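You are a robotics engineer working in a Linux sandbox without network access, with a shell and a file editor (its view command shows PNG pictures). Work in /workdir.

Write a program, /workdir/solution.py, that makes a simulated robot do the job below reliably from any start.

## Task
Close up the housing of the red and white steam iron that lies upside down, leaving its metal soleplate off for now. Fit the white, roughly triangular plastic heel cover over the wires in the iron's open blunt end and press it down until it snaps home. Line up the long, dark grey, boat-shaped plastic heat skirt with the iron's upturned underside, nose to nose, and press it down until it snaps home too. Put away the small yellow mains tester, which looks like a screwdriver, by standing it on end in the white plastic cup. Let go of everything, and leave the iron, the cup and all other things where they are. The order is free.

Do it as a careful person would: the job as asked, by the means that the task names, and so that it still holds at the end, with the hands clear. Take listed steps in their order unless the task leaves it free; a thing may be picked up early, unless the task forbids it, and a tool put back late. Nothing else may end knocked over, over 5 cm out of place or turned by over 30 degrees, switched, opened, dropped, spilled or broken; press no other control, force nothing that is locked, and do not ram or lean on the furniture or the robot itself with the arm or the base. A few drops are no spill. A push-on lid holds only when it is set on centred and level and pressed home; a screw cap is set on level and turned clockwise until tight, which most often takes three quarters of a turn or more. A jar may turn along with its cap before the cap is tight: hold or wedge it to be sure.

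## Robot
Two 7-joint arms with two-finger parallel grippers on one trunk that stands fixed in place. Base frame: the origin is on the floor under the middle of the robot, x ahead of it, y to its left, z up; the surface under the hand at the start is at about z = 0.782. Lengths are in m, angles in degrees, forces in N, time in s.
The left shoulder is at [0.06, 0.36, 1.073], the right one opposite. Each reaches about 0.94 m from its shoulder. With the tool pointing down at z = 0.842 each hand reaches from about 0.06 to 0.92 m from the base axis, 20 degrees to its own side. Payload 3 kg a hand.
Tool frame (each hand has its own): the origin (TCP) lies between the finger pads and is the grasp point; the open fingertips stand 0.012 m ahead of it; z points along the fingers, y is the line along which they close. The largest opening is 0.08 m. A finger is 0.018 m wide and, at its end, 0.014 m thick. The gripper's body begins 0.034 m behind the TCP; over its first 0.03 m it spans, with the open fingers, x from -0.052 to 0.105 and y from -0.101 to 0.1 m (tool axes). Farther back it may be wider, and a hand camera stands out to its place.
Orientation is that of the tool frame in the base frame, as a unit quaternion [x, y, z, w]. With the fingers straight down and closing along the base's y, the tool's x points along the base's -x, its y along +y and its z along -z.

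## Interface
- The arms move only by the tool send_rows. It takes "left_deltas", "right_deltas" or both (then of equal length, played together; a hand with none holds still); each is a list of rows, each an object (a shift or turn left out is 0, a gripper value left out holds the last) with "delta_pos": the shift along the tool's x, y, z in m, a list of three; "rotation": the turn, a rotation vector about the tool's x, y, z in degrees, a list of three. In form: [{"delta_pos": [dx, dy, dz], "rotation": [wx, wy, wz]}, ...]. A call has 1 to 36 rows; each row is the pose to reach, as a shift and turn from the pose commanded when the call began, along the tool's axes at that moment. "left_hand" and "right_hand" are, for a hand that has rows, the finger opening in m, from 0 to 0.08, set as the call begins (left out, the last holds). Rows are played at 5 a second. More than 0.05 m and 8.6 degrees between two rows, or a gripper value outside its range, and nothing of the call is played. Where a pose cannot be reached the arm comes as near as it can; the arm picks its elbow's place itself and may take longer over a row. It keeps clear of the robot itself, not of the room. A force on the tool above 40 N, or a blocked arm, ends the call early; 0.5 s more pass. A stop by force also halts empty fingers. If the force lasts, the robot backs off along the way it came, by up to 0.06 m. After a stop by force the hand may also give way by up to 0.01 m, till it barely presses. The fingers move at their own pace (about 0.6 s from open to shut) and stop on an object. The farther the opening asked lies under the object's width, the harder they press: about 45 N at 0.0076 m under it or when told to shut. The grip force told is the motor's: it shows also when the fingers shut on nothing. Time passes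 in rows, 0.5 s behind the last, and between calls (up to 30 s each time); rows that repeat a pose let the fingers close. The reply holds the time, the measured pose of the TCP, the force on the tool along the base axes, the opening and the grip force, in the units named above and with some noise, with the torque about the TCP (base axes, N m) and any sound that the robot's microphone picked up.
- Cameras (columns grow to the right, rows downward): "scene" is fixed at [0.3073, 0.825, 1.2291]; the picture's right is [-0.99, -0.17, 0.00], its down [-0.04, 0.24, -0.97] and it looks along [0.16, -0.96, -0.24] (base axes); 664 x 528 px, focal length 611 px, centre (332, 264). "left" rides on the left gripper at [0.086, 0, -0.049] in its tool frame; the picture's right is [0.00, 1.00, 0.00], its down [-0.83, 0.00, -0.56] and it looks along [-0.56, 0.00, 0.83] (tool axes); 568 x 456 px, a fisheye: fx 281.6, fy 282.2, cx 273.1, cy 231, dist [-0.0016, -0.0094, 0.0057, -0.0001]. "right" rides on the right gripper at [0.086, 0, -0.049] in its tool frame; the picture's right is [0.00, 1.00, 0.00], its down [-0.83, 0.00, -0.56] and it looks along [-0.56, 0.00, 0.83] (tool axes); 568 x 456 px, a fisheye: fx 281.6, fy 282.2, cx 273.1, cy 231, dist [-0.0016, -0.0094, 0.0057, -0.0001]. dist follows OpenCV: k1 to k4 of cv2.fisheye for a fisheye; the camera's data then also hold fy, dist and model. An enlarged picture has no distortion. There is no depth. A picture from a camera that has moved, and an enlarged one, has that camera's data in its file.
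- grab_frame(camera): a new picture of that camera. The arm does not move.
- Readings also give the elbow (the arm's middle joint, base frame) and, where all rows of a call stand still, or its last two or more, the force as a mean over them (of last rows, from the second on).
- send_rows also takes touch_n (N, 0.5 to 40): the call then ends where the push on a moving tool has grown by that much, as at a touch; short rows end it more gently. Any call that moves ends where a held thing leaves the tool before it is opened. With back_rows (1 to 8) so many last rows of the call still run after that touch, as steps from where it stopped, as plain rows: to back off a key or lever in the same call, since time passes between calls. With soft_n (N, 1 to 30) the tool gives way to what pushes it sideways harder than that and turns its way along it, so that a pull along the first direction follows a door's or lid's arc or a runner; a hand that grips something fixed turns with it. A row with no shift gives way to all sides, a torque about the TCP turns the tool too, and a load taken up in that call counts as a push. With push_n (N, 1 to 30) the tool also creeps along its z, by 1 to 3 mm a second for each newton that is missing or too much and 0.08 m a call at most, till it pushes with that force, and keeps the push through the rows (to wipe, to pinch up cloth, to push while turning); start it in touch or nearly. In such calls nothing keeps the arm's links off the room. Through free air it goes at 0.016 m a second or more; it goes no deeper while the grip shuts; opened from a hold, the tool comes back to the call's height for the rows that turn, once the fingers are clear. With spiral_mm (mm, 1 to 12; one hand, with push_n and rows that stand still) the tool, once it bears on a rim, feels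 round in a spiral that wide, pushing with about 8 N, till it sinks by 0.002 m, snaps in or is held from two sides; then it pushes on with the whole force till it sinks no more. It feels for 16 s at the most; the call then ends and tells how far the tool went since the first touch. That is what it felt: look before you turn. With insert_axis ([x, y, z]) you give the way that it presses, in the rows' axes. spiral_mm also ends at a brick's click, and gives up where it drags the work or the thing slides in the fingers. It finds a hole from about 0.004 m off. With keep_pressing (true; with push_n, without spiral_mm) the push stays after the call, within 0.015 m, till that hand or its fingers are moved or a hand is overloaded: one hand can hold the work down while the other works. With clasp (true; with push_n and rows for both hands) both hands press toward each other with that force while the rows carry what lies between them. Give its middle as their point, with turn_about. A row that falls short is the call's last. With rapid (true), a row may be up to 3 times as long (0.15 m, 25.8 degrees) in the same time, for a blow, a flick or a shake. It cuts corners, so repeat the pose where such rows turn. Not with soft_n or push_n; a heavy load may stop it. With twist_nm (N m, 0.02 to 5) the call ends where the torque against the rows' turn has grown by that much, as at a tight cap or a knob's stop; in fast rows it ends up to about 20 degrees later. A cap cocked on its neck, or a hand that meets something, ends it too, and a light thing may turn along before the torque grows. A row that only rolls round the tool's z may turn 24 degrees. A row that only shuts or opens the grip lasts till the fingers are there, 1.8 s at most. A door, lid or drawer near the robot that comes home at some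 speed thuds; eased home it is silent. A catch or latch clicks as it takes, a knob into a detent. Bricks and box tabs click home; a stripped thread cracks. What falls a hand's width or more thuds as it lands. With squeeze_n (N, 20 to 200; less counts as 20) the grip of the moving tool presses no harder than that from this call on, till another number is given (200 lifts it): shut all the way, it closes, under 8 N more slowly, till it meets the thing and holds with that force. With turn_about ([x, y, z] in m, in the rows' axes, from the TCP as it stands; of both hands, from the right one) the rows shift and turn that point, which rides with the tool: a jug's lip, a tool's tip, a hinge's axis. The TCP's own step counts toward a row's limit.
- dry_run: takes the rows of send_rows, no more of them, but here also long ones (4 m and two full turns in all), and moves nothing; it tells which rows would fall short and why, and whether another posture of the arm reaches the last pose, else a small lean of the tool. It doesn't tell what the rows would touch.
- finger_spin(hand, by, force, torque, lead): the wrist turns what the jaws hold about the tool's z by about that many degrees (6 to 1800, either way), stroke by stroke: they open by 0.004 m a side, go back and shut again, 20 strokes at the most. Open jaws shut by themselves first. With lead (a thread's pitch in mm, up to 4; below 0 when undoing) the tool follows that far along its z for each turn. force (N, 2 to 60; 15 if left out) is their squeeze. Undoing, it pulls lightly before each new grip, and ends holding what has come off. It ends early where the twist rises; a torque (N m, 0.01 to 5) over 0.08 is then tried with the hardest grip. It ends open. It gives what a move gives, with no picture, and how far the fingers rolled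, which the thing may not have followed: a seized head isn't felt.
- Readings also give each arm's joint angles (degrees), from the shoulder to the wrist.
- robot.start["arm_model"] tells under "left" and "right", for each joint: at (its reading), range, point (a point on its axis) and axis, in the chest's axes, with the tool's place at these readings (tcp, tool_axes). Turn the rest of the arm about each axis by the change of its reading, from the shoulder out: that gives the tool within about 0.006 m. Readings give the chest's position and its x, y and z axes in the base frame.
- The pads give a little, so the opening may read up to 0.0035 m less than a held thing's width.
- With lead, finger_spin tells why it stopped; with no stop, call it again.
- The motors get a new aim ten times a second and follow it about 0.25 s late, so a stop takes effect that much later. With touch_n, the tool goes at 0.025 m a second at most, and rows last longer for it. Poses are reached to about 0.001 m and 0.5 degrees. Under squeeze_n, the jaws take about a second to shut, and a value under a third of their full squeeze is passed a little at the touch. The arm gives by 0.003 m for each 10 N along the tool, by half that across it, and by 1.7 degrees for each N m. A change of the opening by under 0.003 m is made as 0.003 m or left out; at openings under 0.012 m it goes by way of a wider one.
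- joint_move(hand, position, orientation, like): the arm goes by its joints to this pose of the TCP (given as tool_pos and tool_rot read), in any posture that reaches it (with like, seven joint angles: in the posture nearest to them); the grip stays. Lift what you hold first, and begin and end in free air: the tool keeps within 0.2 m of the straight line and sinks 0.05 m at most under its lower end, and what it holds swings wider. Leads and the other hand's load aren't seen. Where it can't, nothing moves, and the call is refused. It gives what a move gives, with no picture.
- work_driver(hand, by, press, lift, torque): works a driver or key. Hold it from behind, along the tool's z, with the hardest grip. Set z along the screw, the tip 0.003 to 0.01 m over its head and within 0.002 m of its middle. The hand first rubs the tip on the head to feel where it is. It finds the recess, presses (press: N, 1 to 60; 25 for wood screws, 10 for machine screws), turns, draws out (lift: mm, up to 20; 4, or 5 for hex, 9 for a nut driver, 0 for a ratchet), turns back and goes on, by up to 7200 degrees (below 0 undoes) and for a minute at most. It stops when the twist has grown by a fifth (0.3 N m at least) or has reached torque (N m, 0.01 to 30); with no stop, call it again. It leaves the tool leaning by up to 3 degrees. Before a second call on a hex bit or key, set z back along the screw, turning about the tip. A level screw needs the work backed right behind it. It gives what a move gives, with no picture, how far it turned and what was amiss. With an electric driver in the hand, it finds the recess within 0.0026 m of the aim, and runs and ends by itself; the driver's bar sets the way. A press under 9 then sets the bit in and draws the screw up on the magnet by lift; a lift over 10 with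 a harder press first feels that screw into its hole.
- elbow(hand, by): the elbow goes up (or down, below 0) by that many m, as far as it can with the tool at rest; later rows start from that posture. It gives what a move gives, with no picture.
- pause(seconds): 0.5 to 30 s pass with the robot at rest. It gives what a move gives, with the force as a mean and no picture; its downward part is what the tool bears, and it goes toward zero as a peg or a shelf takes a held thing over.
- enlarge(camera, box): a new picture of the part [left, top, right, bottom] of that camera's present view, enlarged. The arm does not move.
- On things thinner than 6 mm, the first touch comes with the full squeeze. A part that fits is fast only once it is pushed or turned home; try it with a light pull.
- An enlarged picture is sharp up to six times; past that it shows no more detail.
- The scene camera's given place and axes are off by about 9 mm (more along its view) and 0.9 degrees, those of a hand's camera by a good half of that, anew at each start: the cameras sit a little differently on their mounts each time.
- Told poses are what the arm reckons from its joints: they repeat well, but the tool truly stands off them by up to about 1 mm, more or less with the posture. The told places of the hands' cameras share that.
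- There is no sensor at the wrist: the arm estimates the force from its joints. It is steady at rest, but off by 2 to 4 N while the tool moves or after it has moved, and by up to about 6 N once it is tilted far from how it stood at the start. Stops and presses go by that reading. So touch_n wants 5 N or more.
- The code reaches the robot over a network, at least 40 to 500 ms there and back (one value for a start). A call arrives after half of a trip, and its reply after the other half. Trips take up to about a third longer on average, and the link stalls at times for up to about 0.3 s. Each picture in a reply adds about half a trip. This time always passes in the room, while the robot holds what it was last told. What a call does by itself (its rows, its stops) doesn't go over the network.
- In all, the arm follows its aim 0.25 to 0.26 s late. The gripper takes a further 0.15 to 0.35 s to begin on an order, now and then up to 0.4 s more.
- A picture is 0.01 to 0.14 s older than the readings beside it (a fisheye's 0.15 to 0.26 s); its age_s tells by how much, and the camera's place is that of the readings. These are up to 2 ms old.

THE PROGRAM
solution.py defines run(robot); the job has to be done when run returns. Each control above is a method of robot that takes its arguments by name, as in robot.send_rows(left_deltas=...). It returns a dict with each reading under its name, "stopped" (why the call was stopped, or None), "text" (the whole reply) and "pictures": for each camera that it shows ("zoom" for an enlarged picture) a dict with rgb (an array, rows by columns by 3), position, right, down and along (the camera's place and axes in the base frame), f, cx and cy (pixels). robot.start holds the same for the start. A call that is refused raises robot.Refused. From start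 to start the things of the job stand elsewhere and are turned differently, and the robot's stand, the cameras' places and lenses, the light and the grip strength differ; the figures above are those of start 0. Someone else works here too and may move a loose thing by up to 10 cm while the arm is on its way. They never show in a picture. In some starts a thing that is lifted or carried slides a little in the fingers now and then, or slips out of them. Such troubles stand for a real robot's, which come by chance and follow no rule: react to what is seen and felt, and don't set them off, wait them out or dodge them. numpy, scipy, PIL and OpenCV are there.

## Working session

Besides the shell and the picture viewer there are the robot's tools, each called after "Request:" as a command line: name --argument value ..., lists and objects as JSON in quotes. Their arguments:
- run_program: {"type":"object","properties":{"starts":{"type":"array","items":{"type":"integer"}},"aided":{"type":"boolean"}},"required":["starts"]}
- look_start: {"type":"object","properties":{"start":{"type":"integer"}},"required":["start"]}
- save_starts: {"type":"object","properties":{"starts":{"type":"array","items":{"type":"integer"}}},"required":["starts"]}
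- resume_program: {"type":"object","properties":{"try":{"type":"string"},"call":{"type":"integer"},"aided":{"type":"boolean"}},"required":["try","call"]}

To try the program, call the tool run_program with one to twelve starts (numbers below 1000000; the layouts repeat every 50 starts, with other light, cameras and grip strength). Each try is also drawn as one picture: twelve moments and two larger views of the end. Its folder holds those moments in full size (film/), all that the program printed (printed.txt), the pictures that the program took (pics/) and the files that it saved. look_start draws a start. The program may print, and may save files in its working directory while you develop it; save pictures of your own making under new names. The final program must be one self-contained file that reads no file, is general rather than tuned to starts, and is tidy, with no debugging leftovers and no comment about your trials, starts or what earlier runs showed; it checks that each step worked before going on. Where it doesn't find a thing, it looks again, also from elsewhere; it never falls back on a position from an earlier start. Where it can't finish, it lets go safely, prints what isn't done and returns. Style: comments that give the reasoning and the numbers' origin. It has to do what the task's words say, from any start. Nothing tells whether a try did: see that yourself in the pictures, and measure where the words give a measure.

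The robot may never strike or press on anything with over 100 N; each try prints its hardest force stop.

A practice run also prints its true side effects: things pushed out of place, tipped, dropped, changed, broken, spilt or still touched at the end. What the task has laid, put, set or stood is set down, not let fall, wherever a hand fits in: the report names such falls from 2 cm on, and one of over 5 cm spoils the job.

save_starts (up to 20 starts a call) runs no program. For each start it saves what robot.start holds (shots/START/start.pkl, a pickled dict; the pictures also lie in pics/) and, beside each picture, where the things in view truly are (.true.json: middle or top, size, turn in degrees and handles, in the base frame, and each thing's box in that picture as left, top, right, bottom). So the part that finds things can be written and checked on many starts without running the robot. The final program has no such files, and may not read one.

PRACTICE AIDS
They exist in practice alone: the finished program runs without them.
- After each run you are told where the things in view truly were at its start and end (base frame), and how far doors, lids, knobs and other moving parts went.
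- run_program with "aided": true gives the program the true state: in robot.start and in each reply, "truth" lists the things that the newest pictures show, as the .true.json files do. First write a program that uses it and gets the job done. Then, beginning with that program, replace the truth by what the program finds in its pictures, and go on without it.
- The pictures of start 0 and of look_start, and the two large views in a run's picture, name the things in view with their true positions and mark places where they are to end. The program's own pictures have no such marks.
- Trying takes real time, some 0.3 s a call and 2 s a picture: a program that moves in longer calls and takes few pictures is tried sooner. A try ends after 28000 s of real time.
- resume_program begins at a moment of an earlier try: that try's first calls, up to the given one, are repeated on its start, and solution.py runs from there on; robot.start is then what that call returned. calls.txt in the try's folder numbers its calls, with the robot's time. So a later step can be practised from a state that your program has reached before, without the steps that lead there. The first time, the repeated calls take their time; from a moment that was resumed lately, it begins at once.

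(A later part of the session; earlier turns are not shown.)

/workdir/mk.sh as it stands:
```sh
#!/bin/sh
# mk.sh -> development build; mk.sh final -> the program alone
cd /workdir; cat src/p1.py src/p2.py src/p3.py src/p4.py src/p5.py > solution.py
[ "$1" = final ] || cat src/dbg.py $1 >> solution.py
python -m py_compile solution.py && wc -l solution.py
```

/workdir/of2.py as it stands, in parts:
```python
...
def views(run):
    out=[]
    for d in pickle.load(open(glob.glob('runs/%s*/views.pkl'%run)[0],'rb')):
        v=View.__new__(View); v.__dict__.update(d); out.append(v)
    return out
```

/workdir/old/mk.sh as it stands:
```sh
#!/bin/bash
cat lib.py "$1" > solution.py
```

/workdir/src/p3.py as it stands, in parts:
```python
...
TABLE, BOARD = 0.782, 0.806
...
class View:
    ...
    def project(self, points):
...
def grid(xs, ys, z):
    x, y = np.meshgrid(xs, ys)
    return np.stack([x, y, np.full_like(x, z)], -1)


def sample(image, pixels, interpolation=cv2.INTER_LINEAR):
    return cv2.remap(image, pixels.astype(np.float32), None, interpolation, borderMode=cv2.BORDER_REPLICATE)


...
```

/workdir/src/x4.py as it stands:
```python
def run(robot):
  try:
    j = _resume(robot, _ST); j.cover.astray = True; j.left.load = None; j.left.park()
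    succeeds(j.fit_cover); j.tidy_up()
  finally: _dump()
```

```bash
cd /workdir && cat src/p2.py src/p3.py
```

```text
# --------------------------------------------------------------------------------------------------- wire models

# A model is an array with one row for each short piece of edge:
#   POINT, TANGENT  where the piece is and which way it runs
#   FACING, CONE    it shows from within the cone (a cosine) round that direction
#   STEP            how the colour on its left differs from that on its right, or ANY where the background decides
#   RADIUS          for the outline of a round body: how far left of the POINT, which is on the axis, the edge shows
POINT, TANGENT, FACING, STEP, CONE, RADIUS = slice(0, 3), slice(3, 6), slice(6, 9), slice(9, 12), 12, 13
BRIGHTER, REDDER, YELLOWER = np.eye(3)
ANY = np.zeros(3)
# A square edge shows as long as one of its two faces does: 135 degrees, less 10 for grazing views.
SQUARE = 125


def edge(corners, step=ANY, facing=UP, flare=0, cone=70, smooth=False, spacing=3.0, radius=0.0):
    """An edge through corners given in mm. Flare tips its facing to the right by so many degrees."""
    corners = np.array(corners, float)
    along = np.r_[0, np.cumsum(np.linalg.norm(np.diff(corners, axis=0), axis=1))]
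    line = make_interp_spline(along, corners / 1000, k=3 if smooth else 1)
    count = max(2, round(along[-1] / spacing))
    at = (np.arange(count) + 0.5) * along[-1] / count
    tangent = unit(line(at, 1))
    facing = Rotation.from_rotvec(tangent * flare, degrees=True).apply(unit(facing))
    looks = np.tile(np.r_[step, np.cos(np.radians(cone))], (count, 1))
    radius = np.interp(at, along, np.broadcast_to(radius, along.shape)) / 1000
    return np.column_stack([line(at), tangent, facing, looks, radius])


def level(corners, z):
    return [(x, y, z) for x, y in corners]


def circle(x, y, z, radius, spacing=2.0, **options):
    """A level circle, run anticlockwise so that its inside is on the left."""
    angles = np.linspace(0, 2 * np.pi, 13)
    corners = level(zip(x + radius * np.cos(angles), y + radius * np.sin(angles)), z)
    return edge(corners, smooth=True, spacing=spacing, **options)


def placed(T, model):
    model = model.copy()
    model[:, POINT] = apply(T, model[:, POINT])
    for part in (TANGENT, FACING):
        model[:, part] = model[:, part] @ T[:3, :3].T
    return model


def both_sides(*edges):
    """The edges and their mirror images in y. Those run backwards, so that their left stays the same side."""
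    model = np.vstack(edges)
    return np.vstack([model, model * np.r_[1, -1, 1, -1, 1, -1, 1, -1, 1, 1, 1, 1, 1, 1]])


# All dimensions below were triangulated from close pictures of the parts, to about half a millimetre.

# Housing, as it lies: origin at half height on its centre plane, x toward the nose, z up.
FLANK = dict(facing=(0, 1, -0.6), cone=65, smooth=True)
TANK_WINDOW = (-0.7, -0.2, -0.7)
HOUSING = both_sides(
    # the red oval round the handle, the blue-grey tank window, the red stripe up the nose
    edge([(-34.8, 26.4, -46.5), (-72.6, 26.7, -45.4), (-104.3, 26.6, -40), (-120.1, 27.3, -32.9), (-127.1, 29.4, -23.8),
          (-126.6, 32.8, -11.7), (-115.2, 39.7, 2.5), (-87.2, 45.4, 13.6), (-29.1, 49.9, 19.8), (28.8, 41.7, 18.1),
          (58.4, 30.9, 12.1), (74.3, 21.3, 2.4), (77.8, 13.1, -11.9), (69.8, 11.9, -25.6)], REDDER, **FLANK),
    edge([(78.1, 29.8, 31.9), (61.8, 35, 28.7), (25.1, 44.7, 25.3), (-19.7, 50.8, 25), (-51.6, 52.8, 27.8),
          (-67.6, 53, 31.7)], TANK_WINDOW, **FLANK),
    edge([(-68.1, 53.1, 33.8), (-52.3, 55.6, 39.3), (-15.5, 56.8, 44), (32, 50, 44.7), (63.7, 40.4, 42.4),
          (79.8, 32.4, 39.1)], TANK_WINDOW, **FLANK),
    edge([(85.1, 7.3, -20.7), (108.6, 7.8, 7.4), (128.3, 7.7, 36.2)], REDDER, (0.4, 1, -0.6), cone=65),
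    # what still shows from above with the skirt on: the side wall's top at the heel, and the lug for the cover
    edge([(-103, -52.8, 52), (-124, -50.7, 52)], BRIGHTER, (0, 0.2, 1), cone=45, spacing=1.5),
    edge(level([(-143, -53.4), (-137, -53.4), (-137, -46.2), (-143, -46.2), (-143, -53.4)], 55.6), BRIGHTER,
         cone=45, spacing=1.5))

# Heat skirt: origin under its middle, x toward the nose.
SKIRT = np.vstack([
    # the rim's top, which is cut down along the middle of the left side
    edge([(-102.7, -59.4, 14), (-69.1, -62.5, 15.2), (-35.2, -62.8, 15.1), (-1.4, -59.8, 15.2), (37.3, -51.3, 15.1),
          (75.9, -38, 12.6), (100.2, -25.9, 11.6), (120.2, -12.9, 12.7)], cone=65, smooth=True),
    edge([(120.2, 15.1, 11), (102.3, 25.4, 13.7), (84.9, 35.3, 12.4)], cone=65),
    edge([(67.8, 42.2, 3.2), (39.8, 52.3, 3.4), (9.9, 59.6, 3.6), (-20.2, 63.4, 3.6)], cone=65, smooth=True),
    edge([(-32.3, 63.5, 11.4), (-54.5, 63.7, 11.9), (-78.5, 62.9, 10.6), (-102.7, 60.5, 10.5)], cone=65, smooth=True),
    # where the floor meets the rim, and the rear edge
    edge([(-103.6, -53.7, 4.2), (-70.3, -56.3, 4.7), (-34.9, -56.5, 4.5), (0.5, -53, 4.7), (40.6, -44.2, 2.7),
          (80, -26.9, 5.4), (100.3, -17.5, 2.7), (117.6, -7.7, 1.1)], BRIGHTER, (0, 0.4, 1), cone=60, smooth=True),
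    edge([(117, 7.3, 3.1), (97.7, 18.7, 4.1), (79.1, 29, 2.6)], BRIGHTER, (0, -0.6, 1), cone=55),
    edge([(-40, 60.4, 3.4), (-70.2, 59.8, 3), (-103.4, 56.9, 2.5)], BRIGHTER, (0, -0.6, 1), cone=55),
    edge([(-123.2, -32.9, 2.8), (-123.2, -47.9, 2.9)], cone=60),
    edge([(-122.9, 47.9, 3.1), (-124.7, 26, 3.2)], cone=60),
    # the lower edge, for views from the side
    edge([(-115.2, 56.6, 1.9), (-70.2, 62.7, 1.8), (-19.8, 63, 1.9), (30.7, 54.7, 1.9), (81, 36.1, 2),
          (116.8, 15, 1.7)], BRIGHTER, (0, 1, -0.6), cone=60, smooth=True),
    # brass contacts, screw posts, holes
    both_sides(circle(-90.2, 20, 6.9, 4, spacing=1.5, step=YELLOWER),
               circle(-102.1, 34, 15.7, 1.1, spacing=1.2, step=-BRIGHTER, cone=45)),
    circle(-113.1, -38.9, 3, 5, cone=45), circle(-54.1, 4.6, 2.7, 8.8, cone=50), circle(33.1, 2, 2.3, 10.3, cone=60),
    circle(-71.6, -5.6, 3.4, 8.2, step=-BRIGHTER, cone=40),
    edge(level([(-38.9, 19.5), (-28.8, 6.3), (-17, 12), (-27.2, 27.9), (-38.9, 19.5)], 3), cone=55)])

# Heel cover: origin in its middle, x toward the tip, z out of its hollow side. A wall 10 mm high runs round it,
# and a bar of 9 x 15 x 120 mm closes its wide end.
WALL = [(63, 0), (60.8, 7.6), (51, 18.6), (31, 30.9), (1, 45.4), (-29, 53.7), (-54, 55.8)]
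BAR = [(-54, 60), (-62.7, 60), (-62.7, 0)]
HOLLOW = np.vstack([
    both_sides(edge(level([(60.6, 0), (58.9, 6.6), (49.6, 16.9), (29.9, 28.7), (0, 42.9), (-29.4, 50.8), (-54, 52.9)],
                          4.4), -BRIGHTER, flare=-35, cone=45, smooth=True),
               edge([(-54, 0, 7.5), (-54, 60, 7.5)], flare=45)),
    circle(18.7, 0, 4.3, 4, step=BRIGHTER, cone=60),
    circle(18.7, 0, 4.3, 1.4, spacing=1.0, step=-BRIGHTER, cone=60)])
COVER = np.vstack([HOLLOW, both_sides(
    edge(level(WALL, 4.5), flare=45, cone=SQUARE, smooth=True),
    edge(level(WALL, -5.5), flare=135, cone=SQUARE, smooth=True),
    edge(level(BAR, 7.5), flare=45, cone=SQUARE),
    edge(level(BAR, -7.5), flare=135, cone=SQUARE),
    edge([(-62.7, 59.8, 7.5), (-62.7, 59.8, -7.5)], facing=(-1, 1, 0), cone=SQUARE, spacing=1.5))])

# Mains tester: origin in its middle, x toward the blade. Only its yellow part is modelled: the outline and both ends.
TESTER = np.vstack([
    both_sides(edge([(x, 0, 0) for x in (-64, -14, -2, 8, 14, 16.5, 42)], YELLOWER, cone=180,
                    radius=(-7.2, -7, -5.2, -6.3, -6.3, -3.6, -3.6))),
    placed(mm(-64.5) @ turn('y', -90), circle(0, 0, 0, 6.8, spacing=1.5, step=-YELLOWER, flare=90, cone=60)),
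    placed(mm(42) @ turn('y', 90), circle(0, 0, 0, 3.6, spacing=1.5, step=-YELLOWER, flare=90, cone=60))])

# Cup: origin under its middle. The rim's outer and inner edge, and the foot.
CUP = np.vstack([circle(0, 0, 98, 36.8, spacing=4), circle(0, 0, 98, 35, spacing=4, step=-BRIGHTER),
                 circle(0, 0, 0, 27.5, spacing=4, flare=90, cone=75)])

# -------------------------------------------------------------------------------------------------------- cameras

# The hand camera in the tool frame (z along its view, y down its picture), from the robot's description.
MOUNT = axes((-0.5621, 0, 0.8271), (-0.8271, 0, -0.5621), (0.086, 0, -0.049))
# Heights of the table and of the board on which the iron lies.
TABLE, BOARD = 0.782, 0.806
# An edge counts half where the logarithm of the colour changes by this much a pixel, a few times the grain.
FAINT = 0.03


class View:
    """One picture of a hand camera, with the pose and the lens of that camera."""

    def __init__(self, picture, tool, hand):
        self.rgb, self.tool, self.hand = picture['rgb'], tool, hand
        self.T = self.told = axes(picture['along'], picture['down'], place(tool @ MOUNT))
        self.focal = np.array([picture['f'], picture.get('fy', picture['f'])])
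        self.centre = np.array([picture['cx'], picture['cy']])
        self.dist = picture['dist'] if picture.get('model') == 'fisheye' else None

    def correct(self, error):
        """Allow for the mount's shift and turn (tool axes) and for the offset of the whole arm (base axes)."""
        turned = self.tool @ spin(error[3:6]) @ inverse(self.tool) @ self.told
        self.T = pose(turned[:3, :3], place(self.told) + self.tool[:3, :3] @ error[:3] + error[6:])
        return self

    @property
    def eye(self):
        return place(self.T)

    def colours(self):
        """Brightness, redness and yellowness as logarithms, whose steps do not depend on light or colour cast."""
        r, g, b = np.log(cv2.GaussianBlur(self.rgb.astype(np.float32), (0, 0), 0.7) + 12).transpose(2, 0, 1)
        return np.dstack([(r + g + b) / 3, r - g, (r + g) / 2 - b])

    def bend(self, theta):
        return np.polyval(np.r_[self.dist[::-1], 1.0], theta * theta)

    def project(self, points):
        p = (points - self.eye) @ self.T[:3, :3]
        if self.dist is None:
            scale = 1 / np.maximum(p[..., 2], 1e-4)
        else:
            off_axis = np.hypot(p[..., 0], p[..., 1]) + 1e-12
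            theta = np.arctan2(off_axis, p[..., 2])
            scale = theta * self.bend(theta) / off_axis
        return self.centre + self.focal * p[..., :2] * scale[..., None]

    def rays(self, pixels):
        """Directions, in the base frame, of pixels of a whole (fisheye) picture."""
        flat = (pixels - self.centre) / self.focal
        bent = theta = np.linalg.norm(flat, axis=-1, keepdims=True) + 1e-12
        for _ in range(4):
            theta = bent / self.bend(theta)
        return np.concatenate([flat / bent * np.sin(theta), np.cos(theta)], -1) @ self.T[:3, :3].T

    def inside(self, pixels, margin=6):
        return ((pixels > margin) & (pixels < np.array(self.rgb.shape[1::-1]) - 1 - margin)).all(-1)


def viewpoint(eye, target, right):
    """The tool pose that puts the camera at eye, looking at target, with about this direction as its right."""
    along = unit(np.subtract(target, eye))
    return axes(along, np.cross(along, right), eye) @ inverse(MOUNT)


def grid(xs, ys, z):
    x, y = np.meshgrid(xs, ys)
    return np.stack([x, y, np.full_like(x, z)], -1)


def sample(image, pixels, interpolation=cv2.INTER_LINEAR):
    return cv2.remap(image, pixels.astype(np.float32), None, interpolation, borderMode=cv2.BORDER_REPLICATE)


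def keypoints(view, cell=0.0008):
    """SIFT points, taken in a plan view of the bench so that they look alike from all sides."""
    plane = grid(np.arange(0.35, 1.0, cell), np.arange(-0.35, 0.3, cell), BOARD)
    pixels = view.project(plane)
    plan = sample(cv2.cvtColor(view.rgb, cv2.COLOR_RGB2GRAY), pixels, cv2.INTER_CUBIC)
    mask = cv2.erode(view.inside(pixels).astype(np.uint8), np.ones((15, 15)))
    found, codes = cv2.SIFT_create(2500, contrastThreshold=0.02).detectAndCompute(cv2.createCLAHE(2.0).apply(plan), mask)
    offsets = np.array([(*k.pt, 0) for k in found]).reshape(-1, 3) * cell
    return view.project(plane[0, 0] + offsets), codes


def ray_gaps(a, b, pixels_a, pixels_b):
    """By how much the rays of matched pixels miss each other, and at what height they pass."""
    ray_a, ray_b = a.rays(pixels_a), b.rays(pixels_b)
    normal, base = np.cross(ray_a, ray_b), b.eye - a.eye
    sine = np.linalg.norm(normal, axis=1) + 1e-9
    reach = np.sum(np.cross(base, ray_b) * normal, 1) / sine ** 2
    return normal @ base / sine, a.eye[2] + reach * ray_a[:, 2]


def calibrate(views):
    """Find both mounts' errors, and the left arm's offset from the right, that make the views' rays meet.

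    The mounts are told only to about 5 mm and half a degree, while the parts must be set to within 2 mm.
    Returns the errors by hand, as View.correct takes them, and the median gap that is left between rays.
    """
    keys = [(view, *keypoints(view)) for view in views]
    keys = [key for key in keys if len(key[1]) > 20]
    pairs = []
    for i, (a, points_a, codes_a) in enumerate(keys):
        for b, points_b, codes_b in keys[:i]:
            clear = [m for m, second in cv2.BFMatcher().knnMatch(codes_a, codes_b, k=2)
                     if m.distance < 0.75 * second.distance]
            in_a, in_b = points_a[[m.queryIdx for m in clear]], points_b[[m.trainIdx for m in clear]]
            gap, height = ray_gaps(a, b, in_a, in_b)
            plausible = (np.abs(gap) < 0.03) & (np.abs(height - BOARD) < 0.11)
            if plausible.sum() > 5:
                pairs.append((a, b, in_a[plausible], in_b[plausible]))

    def by_hand(x):
        return {'left': x[:9], 'right': np.r_[x[9:], 0, 0, 0]}

    def misfit(x):
        for view in views:
            view.correct(by_hand(x)[view.hand])
        return np.concatenate([ray_gaps(*pair)[0] * 1000 for pair in pairs] + [x / 0.02])

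    x = np.zeros(15)
    for tolerance in (3, 1, 0.4):  # mm: false matches lose their weight step by step
        x = least_squares(misfit, x, loss='cauchy', f_scale=tolerance, x_scale=0.01).x
    return by_hand(x), np.median(np.abs(misfit(x))) / 1000 if pairs else np.inf


# ------------------------------------------------------------------------------------- finding models in pictures

def outline(model, eye):
    """For each piece of a placed model: where it shows from this eye, which way is left of it, and if it shows."""
    sight = unit(model[:, POINT] - eye)
    left = np.cross(model[:, TANGENT], sight)
    sine = np.linalg.norm(left, axis=1) + 1e-9
    left /= sine[:, None]
    # Cones wider than a half space belong to outlines, and are measured square to the edge.
    limit = model[:, CONE] * np.where(model[:, CONE] < 0, sine, 1)
    shows = (-np.sum(model[:, FACING] * sight, 1) >= limit) & (sine > 0.4)
    return model[:, POINT] + left * model[:, RADIUS, None], left, shows


def edge_field(view, step, blur):
    """The picture's edges as complex numbers of size 0 to 1 that point uphill (for ANY: at twice the angle)."""
    image = (view.colours @ np.float32(step))[..., None] if any(step) else view.colours
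    down, right = np.gradient(image, axis=(0, 1))
    slope, power = right + 1j * down, np.sum(right ** 2 + down ** 2, 2) + FAINT ** 2
    field = slope[..., 0] / np.sqrt(power) if any(step) else np.sum(slope ** 2, 2) / power
    return cv2.GaussianBlur(np.dstack([field.real, field.imag]), (0, 0), blur)


def search(model, start, plane, views, span, turns, cell):
    """Slide the model from start by up to span in plane's x and y, at all these turns about plane's z.

    Returns the three poses at which the most edges of the pictures run along the model's.
    """
    model = placed(inverse(plane) @ start, model)
    steps, border = int(span / cell), int(np.linalg.norm(model[:, :2], axis=1).max() / cell) + 6
    ticks, size = cell * np.arange(-steps - border, steps + border + 1), 2 * steps + 1

    @functools.cache
    def fields(step):
        return [edge_field(v, step, 0.6 * cell * v.focal[0] / np.linalg.norm(v.eye - place(start))) for v in views]

    @functools.cache
    def layer(height):
        """For each view: the pixels of one layer of cells, and how they move along the plane's three axes."""
        points, seen = apply(plane, grid(ticks, ticks, height * cell)), []
        for view in views:
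            pixels = view.project(points)
            moves = [(view.project(points + 1e-4 * axis) - pixels) @ (1, 1j) for axis in plane[:3, :3].T]
            seen.append((pixels, np.complex64(moves)))
        return seen

    @functools.cache
    def edges(height, step):
        return [sample(field, pixels).view(np.complex64)[..., 0] * view.inside(pixels)
                for view, field, (pixels, _) in zip(views, fields(step), layer(height))]

    @functools.cache
    def support(height, step, tangent, shown):
        """How well the views in which it shows bear out such a piece of edge, for each cell of its layer."""
        total = 0
        for found, (_, moves), shows in zip(edges(height, step), layer(height), shown):
            if shows:
                undo = 1j * np.tensordot(np.float32(tangent), moves, 1).conj()  # turns the piece's left to angle 0
                total = total + (found * (undo / (np.abs(undo) + 1e-9)) ** (1 if any(step) else 2)).real
        return total

    eyes = apply(inverse(plane), [view.eye for view in views])
    score = np.zeros((len(turns), size, size), np.float32)
    for total, degrees in zip(score, turns):
        turned = placed(turn('z', degrees), model)
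        shown = np.transpose([outline(turned, eye)[2] for eye in eyes])
        cells = np.round(outline(turned, eyes.mean(0))[0] / cell).astype(int) + (border, border, 0)
        for piece, (i, j, height), shows in zip(turned, cells, shown):
            if shows.any():
                tangent = tuple(np.round(piece[TANGENT] * 4))  # rounded, so that pieces share their maps
                total += support(height, tuple(piece[STEP]), tangent, tuple(shows))[j:j + size, i:i + size]
    peaks = np.argwhere(score == maximum_filter(score, 7))
    peaks = peaks[np.argsort(-score[tuple(peaks.T)])[:3]]
    return [plane @ shift((i - steps) * cell, (j - steps) * cell) @ turn('z', turns[t]) @ inverse(plane) @ start
            for t, j, i in peaks]


def probe(view, model, reach):
    """Look for the picture's edge within about reach to the left and right of each piece of a placed model.

    Returns, for the pieces that show: their points, their left, the edge's offset, its strength (0 to 1), and the
    offset's uncertainty (0.3 mm for the model and half a pixel for the picture).
    """
    points, left, shows = outline(model, view.eye)
    shows &= view.inside(view.project(points))
    if not shows.any():
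        return None
    model, points, left = model[shows], points[shows], left[shows]
    pixel = np.linalg.norm(points - view.eye, axis=1, keepdims=True) / view.focal[0]
    width = np.maximum(reach / pixel, 1.2)
    count = int(4 * width.max()) + 3
    offsets = np.arange(-count, count + 1) / 2
    lines = points[:, None] + (left * pixel)[:, None] * offsets[:, None]
    along = (model[:, TANGENT] * pixel)[:, None]
    profile = np.mean([sample(view.colours, view.project(lines + k * along)) for k in (-1.5, 0, 1.5)], 0)
    slope = (profile[:, 3:-1] - profile[:, 1:-3]) / 2 + (profile[:, 4:] - profile[:, :-4]) / 4
    slope = np.where(model[:, STEP].any(1)[:, None], np.einsum('ijk,ik->ij', slope, model[:, STEP]),
                     np.linalg.norm(slope, axis=2))
    before, peak, after, offsets = slope[:, :-2], slope[:, 1:-1], slope[:, 2:], offsets[3:-3]
    is_edge = (peak >= before) & (peak > after) & (peak > 0)
    strength = np.where(is_edge, (1 + peak) * peak ** 2 / (peak ** 2 + FAINT ** 2), 0)
    best = np.argmax(strength * np.exp(-0.5 * (offsets / width) ** 2), 1)
    before, peak, after, strength = (a[np.arange(len(best)), best] for a in (before, peak, after, strength))
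    vertex = np.clip((before - after) / np.minimum(before - 2 * peak + after, -1e-9), -1, 1) / 4
    pixel = pixel[:, 0]
    return points, left, (offsets[best] + vertex) * pixel, np.minimum(strength, 1), np.hypot(0.0003, pixel / 2)


def refine(bodies, views, hand=None):
    """Fit bodies, each a model, a rough pose and its slack, to the same views.

    The slack says how far the pose may be off: three shifts and three turns (radians) in the body's own axes.
    Arms stand off their readings by about a millimetre, so each view may shift as a whole, except those of the hand
    that is going to act. Returns the poses and, for each, the share of its edges that the pictures bear out.
    """
    poses, first = [body[1] for body in bodies], 6 * len(bodies)
    slack = np.concatenate([body[2] for body in bodies] + [[0.0002 if v.hand == hand else 0.0015] * 3 for v in views])
    total = np.zeros(len(slack))
    for reach in (0.003, 0.002, 0.0012, 0.0007, 0.0005):
        hits = []
        for k, (model, _, _) in enumerate(bodies):
            for i, view in enumerate(views):
                own = slice(first + 3 * i, first + 3 * i + 3)
                T = shift(*total[own]) @ poses[k]
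                if hit := probe(view, placed(T, model), reach):
                    points, left, *measured = hit
                    local = left @ T[:3, :3]
                    effect = np.zeros((len(points), len(slack)))
                    effect[:, 6 * k:6 * k + 6] = np.c_[local, np.cross(apply(inverse(T), points), local)]
                    effect[:, own] = left
                    hits.append((np.full(len(points), k), effect, *measured))
        if not hits:
            return poses, np.zeros(len(bodies))
        owner, effect, offset, strength, noise = map(np.concatenate, zip(*hits))
        change = np.zeros(len(slack))
        for _ in range(5):
            # Pieces that disagree with the rest lose their weight. Neighbours err alike, so four count as one.
            outlying = 1 + ((offset - effect @ change) / np.maximum(noise, reach / 2)) ** 2
            weighted = effect.T * strength / (2 * noise * outlying) ** 2
            change = np.linalg.solve(weighted @ effect + np.diag(slack ** -2), weighted @ offset - total / slack ** 2)
        total += change
        poses = [T @ shift(*step[:3]) @ spin(step[3:]) for T, step in zip(poses, change[:first].reshape(-1, 6))]
    borne_out = strength * np.exp(-0.5 * ((offset - effect @ change) / noise) ** 2)
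    return poses, np.array([borne_out[owner == k].sum() / max(20, np.sum(owner == k)) for k in range(len(bodies))])


def best_fit(model, guesses, slack, views, hand=None):
    """Refine each guess; return the best pose and its share of edges borne out."""
    fits = [refine([(model, guess, slack)], views, hand) for guess in guesses]
    poses, shares = max(fits, key=lambda fit: fit[1][0])
    return poses[0], shares[0]
```

```bash
cd /workdir && cat src/dbg.py; cat of2.py; cat st.py; ls runs | tail -12
```

```text
# ---- development only
import pickle, time, traceback
_LOG, _TRUTH = [], {}
np.set_printoptions(suppress=True, precision=2, linewidth=200)
def _e(T, T0):
    D = inverse(T0) @ T; return np.r_[place(D) * 1000, np.degrees(rotvec(D))].round(1)
_call = Link.call
def _c(self, control, **a):
    r = _call(self, control, **a); Link.n = getattr(Link, 'n', 0) + 1; Link.me = self
    for t in r.get('truth') or []: _TRUTH[t['name']] = t
    if control == 'dry_run':
        if 'every row' not in r['text']: _p('dry', r['text'][:200])
    elif 'heard' in r['text'] or 'short by' in r['text'] or (r['stopped'] and 'as much as was asked' not in r['stopped']):
        _p('!', [l[:170] for l in r['text'].split('\n') if 'heard' in l or 'short by' in l or 'stopped' in l])
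    elif r['stopped']:
        h = 'left' if 'left_deltas' in a else 'right'; _p('touch', r['stopped'][:30], r[h + '_tool_pos'], r[h + '_wrist_force'], len(a[h + '_deltas']))
    if hasattr(Job, 'me'): _STATE[Link.n] = _state(Job.me)
    return r
Link.call = _c
_STATE = {}
_GRIPS = [BY_TAB, BY_BAR] + BY_WALL + BY_END + BY_HANDLE
_NAMES = ('housing', 'skirt', 'cover', 'tester', 'cup')
def _state(j):
    return dict(things={n: {k: v for k, v in getattr(j, n).__dict__.items() if k in ('pose', 'astray', 'home', 'done')} for n in _NAMES}, big=len(j.housing.model) > len(HOUSING),
                arms=[(a.error, a.hold, [i for i, g in enumerate(_GRIPS) if g is a.grip], [n for n in _NAMES if getattr(j, n) is a.load]) for a in j.link.arms])
_jinit = Job.__init__
def _ji(self, robot): _jinit(self, robot); Job.me = self; Link.n = 0; Link.me = self.link
Job.__init__ = _ji
def _restore(robot, st):
    j = Job(robot)
    for n, d in st['things'].items(): getattr(j, n).__dict__.update(d)
    if st['big']: j.housing.model = np.vstack([HOUSING, placed(SKIRT_SEAT, SKIRT)])
    for a, (e, g, sp, l) in zip(j.link.arms, st['arms']): a.error, a.hold, a.grip, a.load = e, g, _GRIPS[sp[0]] if sp else None, getattr(j, l[0]) if l else None
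    j.calibrated = True
    return j
def _dump():
    pickle.dump([{k: x for k, x in v.__dict__.items() if k != 'colours'} for v in _LOG], open('views.pkl', 'wb')); pickle.dump(_STATE, open('state.pkl', 'wb'))
_F = open('trace.txt', 'w')
def _p(*a): print('%3d %5.1f' % (Link.n, Link.me.readings['time']), *a, file=_F, flush=True)
_look = Arm.look
def _l(self, *a):
    v = _look(self, *a); v.n = Link.n; v.tag = traceback.extract_stack()[-2].name; v.truth = dict(_TRUTH); _LOG.append(v); return v
Arm.look = _l
def _wrap(cls, name, show):
    f = getattr(cls, name)
    def g(self, *a, **k):
        r = f(self, *a, **k); _p(name, *show(self, r, *a, **k)); return r
    setattr(cls, name, g)
def _xy(T): return None if T is None else np.r_[place(T) * 1000, np.degrees(np.arctan2(T[1, 0], T[0, 0])), T[2, 2]].round(1)
_bf = best_fit; _SH = []
def best_fit(*a, **k):
    r = _bf(*a, **k); _SH.append(round(float(r[1]), 2)); return r
def _sh():
    s = list(_SH); _SH.clear(); return s
_wrap(Job, 'spot', lambda s, r, t, *a, **k: (t.name, r, _xy(t.pose), _sh()))
_wrap(Job, 'track', lambda s, r, t, *a: (t.name, _xy(t.pose), _sh()))
_wrap(Job, 'see_in_hand', lambda s, r, arm, *a: (arm.name, arm.load.name, _e(inverse(arm.hold), inverse(arm.grip.pose)), _sh()))
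def _tr(name):
    try:
        h = _TRUTH['steam iron housing']; return (apply(inverse(shift(*h['centre']) @ turn('z', h['yaw']) @ mm(0, 6.5, 0)), _TRUTH[name]['centre']) * 1000 - ((18.7, 0.2, 74) if 'skirt' in name else (-147, 0, 2))).round(1)
    except KeyError: return ''
_wrap(Job, 'see_on_iron', lambda s, r, part, *a: (_e(r @ inverse(SKIRT_SEAT if part is s.skirt else COVER_SEAT) @ mm(*place(SKIRT_SEAT if part is s.skirt else COVER_SEAT) * 1000), mm(*place(SKIRT_SEAT if part is s.skirt else COVER_SEAT) * 1000)), 'true', _tr('iron ' + part.name)))
_wrap(Job, 'tester_in_cup', lambda s, r: (r,))
_wrap(Arm, 'close_on', lambda s, r, t, *a: (s.name, t.name, s.reading('width'), [i for i, g in enumerate(_GRIPS) if g is s.grip]))
_wrap(Arm, 'press_home', lambda s, r: (r, s.reading('wrist_force')))
_cal = calibrate
def calibrate(v):
    r = _cal(v); _p('calibrate', r[0]['left'] * 1000, r[0]['right'] * 1000, r[1]); return r
_init = Setback.__init__
def _i(self, *a): _init(self, *a); _p('SETBACK', *a)
Setback.__init__ = _i
_run = run
def run(robot):
    try: _run(robot)
    finally: _dump()

def _fast(robot):
    """start 1 without the survey"""
    j = Job(robot); j.calibrated = True
    j.left.error = np.array([1.97, 3.58, -0.18, 3.13, 9.01, -6.38, 0.6, 0.71, -0.38]) / 1000; j.right.error = np.array([-0.23, 3.83, -4.03, 3.23, -4.86, 8.72, 0, 0, 0]) / 1000
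    j.housing.pose = mm(895.2, -13.7, 866.8) @ turn('z', 65.7); j.cup.pose = mm(385.7, 64.1, 782)
    j.cover.pose = j.cover.home = mm(541, 149, 790) @ turn('z', -38); j.tester.pose = j.tester.home = mm(487.5, -80, 788.5) @ turn('z', 180)
    return j
def _t(name='iron heel cover'):
    t = _TRUTH[name]; return t['centre'], t['yaw'], t['tilt'], t['foot_top_z']
_carry = Arm.carry
def _ca(self, *a, **k):
    if self.grip is BY_BAR and k.get('step') == 0.01: _p('hold', _e(inverse(self.hold), inverse(BY_BAR.pose)), _sh())
    return _carry(self, *a, **k)
Arm.carry = _ca
def _resume(robot, st):
    j = _restore(robot, pickle.loads(st)); j.left.look(); j.right.look(); return j
for _f in ('p1','p2','p3'): exec(open('src/%s.py'%_f).read())
import os,glob,time,pickle
_s=open('off.py').read().split('\n',2)[2]
_s=_s.replace("c,r,s=calibrate(S,matches(S))","c,r=calibrate(S)").replace("np.median(abs(r)).round(3),len(r)","r")
exec(_s[:_s.index('def draw')]); exec(_s[_s.index('def err'):])
def draw(v,model,T,gain=1.3,size=500,crop=True):
    h=probe(v,placed(T,model),0.0007); im=np.clip(255*(v.rgb/255.)**(1/gain),0,255).astype(np.uint8)
    if h is None: return cv2.resize(im,(size,size))
    uv=v.project(h[0]); lo=np.maximum(uv.min(0)-25,0).astype(int); hi=np.minimum(uv.max(0)+25,im.shape[1::-1]).astype(int)
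    if not crop: lo=np.zeros(2,int); hi=np.array(im.shape[1::-1])
    k=size/max(hi-lo); im=cv2.resize(im[lo[1]:hi[1],lo[0]:hi[0]],None,fx=k,fy=k,interpolation=cv2.INTER_CUBIC)
    ok=h[3]*np.exp(-0.5*(h[2]/h[4])**2)
    for p,o in zip((uv-lo+0.5)*k-0.5,ok): cv2.circle(im,tuple((p*4).round().astype(int).tolist()),5,(0,255,0) if o>0.4 else (255,0,255),-1,cv2.LINE_AA,2)
    return im
RESTING = np.array([0.02, 0.02, 0.001, 0.002, 0.002, 0.2])
def views(run):
    out=[]
    for d in pickle.load(open(glob.glob('runs/%s*/views.pkl'%run)[0],'rb')):
        v=View.__new__(View); v.__dict__.update(d); out.append(v)
    return out
import sys,pickle,glob
S=pickle.load(open(glob.glob('runs/%s*/state.pkl'%sys.argv[1])[0],'rb')); n=int(sys.argv[2]); st=S[n+1 if len(sys.argv)<4 else int(sys.argv[3])]
for d in st['things'].values(): d.pop('slack',None)
open('src/st.py','w').write('_ST = %r\n'%pickle.dumps(st))
024_start1
025_start0
025_start1
026_start1
027_start1
028_start0
028_start1
029_start1
030_start1
031_start1
032_start1
033_start1
```

```bash
cd /workdir && ./mk.sh "src/st.py src/x4.py" && sed -n 74,84p runs/033_start1/calls.txt | cut -c1-200; ls runs/033_start1
```

```text
1298 solution.py
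74 144.4 s send_rows
75 144.8 s dry_run
76 147.5 s send_rows
77 149.3 s send_rows
78 151.6 s send_rows
79 153.8 s send_rows
80 155.5 s send_rows
81 155.9 s dry_run
82 163.6 s send_rows
83 163.9 s grab_frame
84 165.9 s send_rows
calls.txt
film
film.png
pics
printed.txt
solution.py
state.pkl
trace.txt
views.pkl
```

Request:
resume_program --try "033_start1" --call 80 --aided true

```text
start 1: the program ran to its end; ended at 186 s after 13 calls; force stops 1, the hardest at 40 N; side effects: none; picture: runs/034_start1/film.png
truly, at the start (base frame, m): steam iron housing middle [0.901, -0.016, 0.867], turned 66.0 degrees; yellow mains tester middle [0.486, -0.08, 0.788], turned -90.0 degrees; plastic cup middle [0.385, 0.064, 0.83], turned 39.0 degrees; iron soleplate middle [0.713, -0.085, 0.815], turned 147.0 degrees; black rag middle [0.676, -0.375, 0.799], its own corners [[0.662, -0.21, 0.785], [0.586, -0.525, 0.785], [0.706, -0.524, 0.785], [0.779, -0.232, 0.809]], 56% lying open; large fibre router front antenna middle [0.814, 0.421, 0.838], turned to 4.4 degrees (shut 4.0, open 95.0); iron heel cover middle [0.541, 0.149, 0.789], turned -56.0 degrees; bit case lid middle [0.779, 0.15, 0.819], turned to -0.0 degrees (shut 0.0, open 165.0); red steam seal middle [0.733, 0.112, 0.809], turned -90.0 degrees; screwdriver bit case middle [0.776, 0.158, 0.81], turned -63.0 degrees; large fibre router middle [0.885, 0.346, 0.831], turned -40.0 degrees; steel spring clip middle [0.793, -0.36, 0.808], turned -148.0 degrees; pliers handle middle [0.822, -0.315, 0.812], turned to 0.0 degrees (shut 0.0, open 32.0); iron heat skirt middle [0.882, 0.016, 0.941], turned 57.0 degrees; long red screwdriver middle [0.783, -0.189, 0.816], turned -87.0 degrees
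truly, at the end (base frame, m): steam iron housing middle [0.901, -0.016, 0.867], turned 66.0 degrees; yellow mains tester middle [0.486, -0.08, 0.788], turned -90.0 degrees; plastic cup middle [0.385, 0.064, 0.83], turned 39.0 degrees; black rag middle [0.676, -0.375, 0.799], its own corners [[0.662, -0.21, 0.785], [0.586, -0.525, 0.785], [0.706, -0.524, 0.785], [0.779, -0.232, 0.809]], 56% lying open; fan motor shaft middle [0.789, -0.594, 0.913], turned to -0.0 degrees (shut 0.0, open 360.0); large fibre router front antenna middle [0.814, 0.421, 0.838], turned to 4.4 degrees (shut 4.0, open 95.0); white fan capacitor middle [0.809, -0.405, 0.818], turned -36.0 degrees; steel spring clip middle [0.793, -0.36, 0.808], turned -148.0 degrees; small screw middle [0.776, -0.277, 0.809], turned -140.0 degrees; iron heel cover middle [0.542, 0.148, 0.788], turned 111.0 degrees; ceiling fan motor middle [0.789, -0.594, 0.823], turned -90.0 degrees; pliers handle middle [0.822, -0.315, 0.812], turned to 0.0 degrees (shut 0.0, open 32.0)
truly, parts that move: large fibre router front antenna turns from 4 (shut) to 95 (open) degrees: 4.4 at the start, 4.4 to 4.4 on the way, 4.4 at the end; bit case lid turns from 0 (shut) to 165 (open) degrees: -0 at the start, -0 to -0 on the way, -0 at the end; pliers handle turns from 0 (shut) to 32 (open) degrees: 0 at the start, 0 to 0 on the way, 0 at the end; skirt's neutral contact slides from 0 (shut) to 2 (open) mm: -0 at the start, -0 to -0 on the way, -0 at the end; skirt's live contact slides from 0 (shut) to 2 (open) mm: -0 at the start, -0 to -0 on the way, -0 at the end; brass terminal screw turns from 0 (shut) to 1080 (open) degrees: 360 at the start, 360 to 360 on the way, 360 at the end; fan motor shaft turns from 0 (shut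) to 360 (open) degrees: -0 at the start, -0 to -0 on the way, -0 at the end
Setback: something is in the way at the heel cover.
```

```bash
cd /workdir && cat runs/034_start1/trace.txt; cat runs/034_start1/calls.txt | tail -15; ls runs/034_start1/pics runs/034_start1/film; cat runs/033_start1/trace.txt | cut -c1-220
```

```text
  5 165.5 spot heel cover True [541.7 148.9 789.4 -68.7  -1. ] [0.97, 0.01, 0.99]
  8 173.6 track heel cover [543.1 148.7 789.1 -68.9  -1. ] [0.78, 0.03, 0.78]
 10 176.0 track heel cover [543.3 148.3 789.1 -68.8  -1. ] [0.72, 0.07, 0.72]
 11 179.1 ! ['stopped in row 6 (left hand): the force on the tool passed its limit at 40 N (the readings are from after the stop); the commanded pose is now the measured one']
 11 179.1 SETBACK something is in the way at the heel cover
79 153.8 s send_rows
80 155.5 s send_rows
81 155.8 s grab_frame
82 156.4 s grab_frame
83 161.4 s send_rows
84 165.5 s send_rows
85 165.8 s enlarge
86 166.7 s dry_run
87 173.6 s send_rows
88 173.9 s grab_frame
89 176.0 s send_rows
90 176.3 s grab_frame
91 179.1 s send_rows
92 180.7 s send_rows
93 185.8 s send_rows
runs/034_start1/film:
00_94s.png
01_100s.png
02_106s.png
03_112s.png
04_118s.png
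05_126s.png
06_144s.png
07_154s.png
08_165s.png
09_176s.png
10_186s.png
11_186s.png

runs/034_start1/pics:
108_left.json
108_left.png
109_right.json
109_right.png
113_zoom.json
113_zoom.png
116_left.json
116_left.png
119_left.json
119_left.png
  5 103.8 spot heel cover True [ 523.4  118.1  789.8 -114.6   -1. ] [0.96, 0.01, 0.98]
  6 103.8 dry left hand would fall short: row 24, 25, 26, 27, 28, 29 (row 24: joint 7 at its end (1 is at the shoulder); short by 0.001 m and 30.0 degrees; another posture of the arm reaches the last pose)
  7 103.8 dry left hand would fall short: row 24, 25, 26, 27, 28, 29 (row 24: joint 7 at its end (1 is at the shoulder); short by 0.001 m and 30.0 degrees; another posture of the arm reaches the last pose)
 10 109.4 track heel cover [ 524.   118.1  788.6 -114.7   -1. ] [0.78, 0.01, 0.78]
 12 111.8 track heel cover [ 523.9  118.   789.4 -114.5   -1. ] [0.71, 0.05, 0.71]
 14 117.8 close_on left heel cover 0.0081 [7]
 18 126.0 touch stopped in row 7 (left hand):  [0.4592, 0.1786, 0.799] [-1.1, 0.4, 3.2] 8
 22 131.5 dry left hand would fall short: row 25, 26, 27, 28 (row 25: joint 2, 7 at its end (1 is at the shoulder); short by 0.001 m and 49.0 degrees; another posture of the arm reaches the last pose)
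 23 131.5 dry left hand would fall short: row 25, 26, 27, 28 (row 25: joint 2, 7 at its end (1 is at the shoulder); short by 0.001 m and 49.0 degrees; another posture of the arm reaches the last pose)
 26 136.0 track heel cover [541.3 149.3 789.  -69.1  -1. ] [0.74, 0.8, 0.02, 0.8]
 28 138.3 track heel cover [541.  149.2 789.4 -69.   -1. ] [0.7, 0.7, 0.11, 0.7]
 30 144.4 close_on left heel cover 0.0081 [7]
 34 151.6 touch stopped in row 7 (left hand):  [0.46, 0.1784, 0.7988] [-0.7, 0.0, 2.2] 8
 39 163.6 track heel cover [543.1 149.  788.7 -68.7  -1. ] [0.75, 0.77, 0.01, 0.77]
 41 165.9 track heel cover [542.8 148.1 789.2 -68.7  -1. ] [0.73, 0.11, 0.72]
 42 169.3 touch stopped in row 8 (left hand):  [0.5837, 0.2262, 0.8017] [-2.5, 0.8, 2.3] 9
 43 171.7 close_on left heel cover 0.0081 [6]
 47 182.9 see_in_hand left heel cover [ 0.2  3.5  3.5 -0.8 -0.2 -0.8] [0.72, 0.58]
 49 190.0 close_on right heel cover 0.0144 [1]
 53 194.5 see_in_hand right heel cover [ 0.2  0.2 -0.4  0.1 -0.1  0.3] [0.66]
 55 199.7 track iron [894.7 -13.9 865.9  65.5   1. ] [0.85]
 56 204.6 ! ['right hand out of reach, approached as far as the arm can: row 12 (row 12: the arm would meet the other arm; short by 0.004 m and 5.0 degrees)']
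 56 204.6 SETBACK the right arm fell short of its goal
 61 220.4 see_in_hand right heel cover [ 0.6  0.2  0.1 -0.1 -0.   0.3] [0.68]
 63 226.7 close_on left heel cover 0.0042 [2]
 70 246.3 touch stopped in row 7 (left hand):  [0.5299, 0.1112, 0.7973] [0.2, 0.3, 1.6] 8
```

View /workdir/runs/034_start1/film.png

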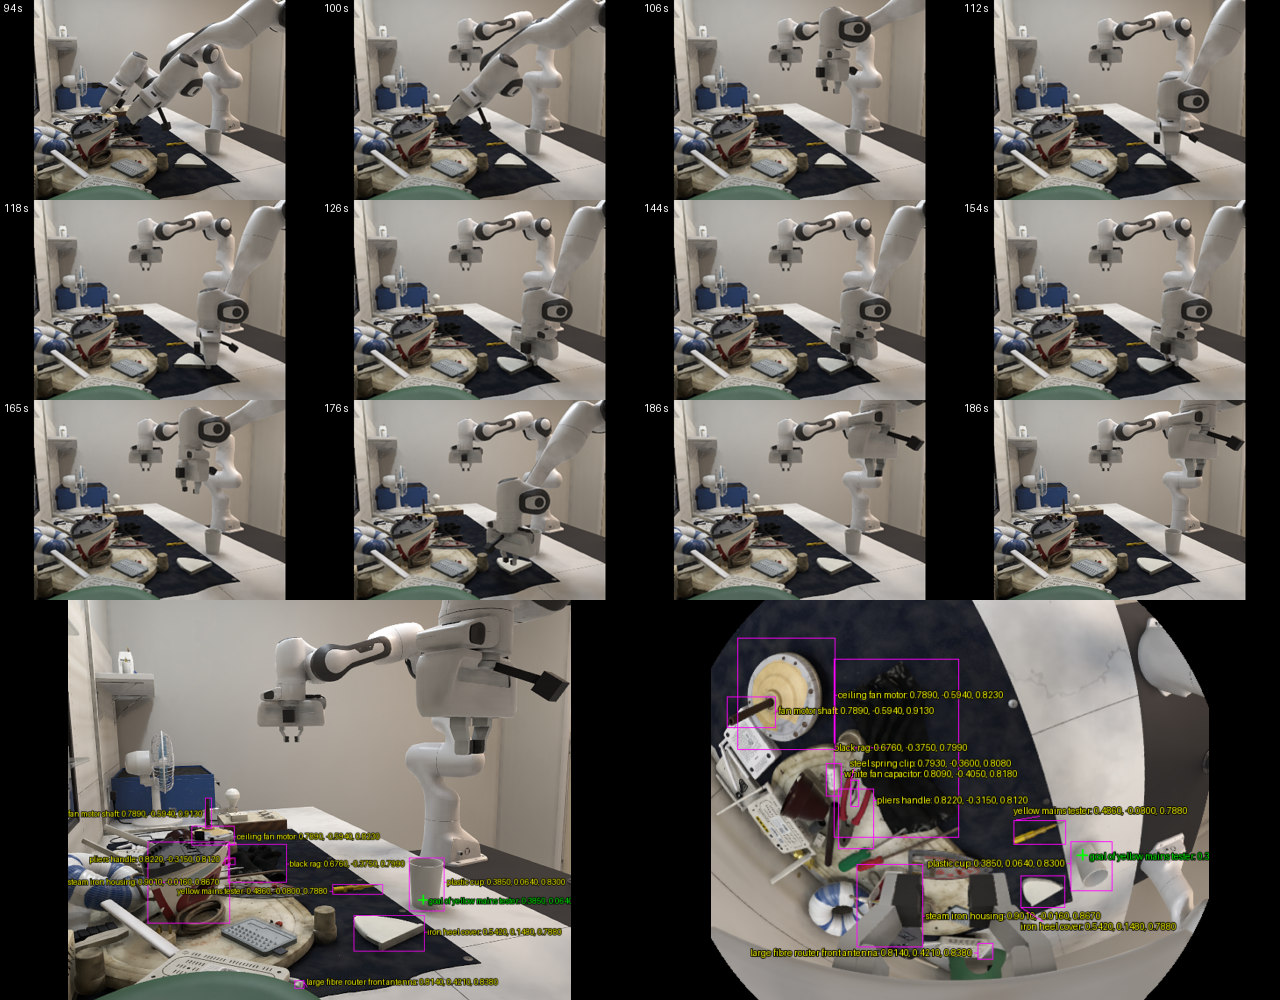

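```bash
cd /workdir && cat > /tmp/plan.py <<'E'
exec(open('of2.py').read())
V=views('028_start1')
print(len(V),[(v.n,v.hand) for v in V[:12]])
out=[]
for idx,z in ((0,TABLE),(8,TABLE),(2,TABLE+0.05),(9,TABLE+0.05)):
    v=V[idx]
    xs=np.arange(0.25,1.1,0.0012); ys=np.arange(-0.45,0.45,0.0012)
    P=grid(xs,ys,z); im=sample(v.rgb,v.project(P)); im=np.clip(255*(im/255.)**(1/1.5),0,255).astype(np.uint8)
    for x in np.arange(0.3,1.1,0.1):
        i=int((x-xs[0])/0.0012); im[:,i]=(0,255,0); cv2.putText(im,'%.1f'%x,(i+2,12),0,0.4,(0,255,0))
    for y in np.arange(-0.4,0.45,0.1):
        j=int((y-ys[0])/0.0012); im[j]=(0,255,0); cv2.putText(im,'%.1f'%y,(2,j-2),0,0.4,(0,255,0))
    out.append(im)
cv2.imwrite('/tmp/plan.png',np.vstack([np.hstack(out[:2]),np.hstack(out[2:])])[...,::-1])
E
python /tmp/plan.py
```

```text
36 [(3, 'left'), (5, 'left'), (7, 'left'), (9, 'left'), (11, 'left'), (13, 'left'), (16, 'right'), (18, 'right'), (20, 'right'), (22, 'right'), (24, 'right'), (26, 'right')]
```

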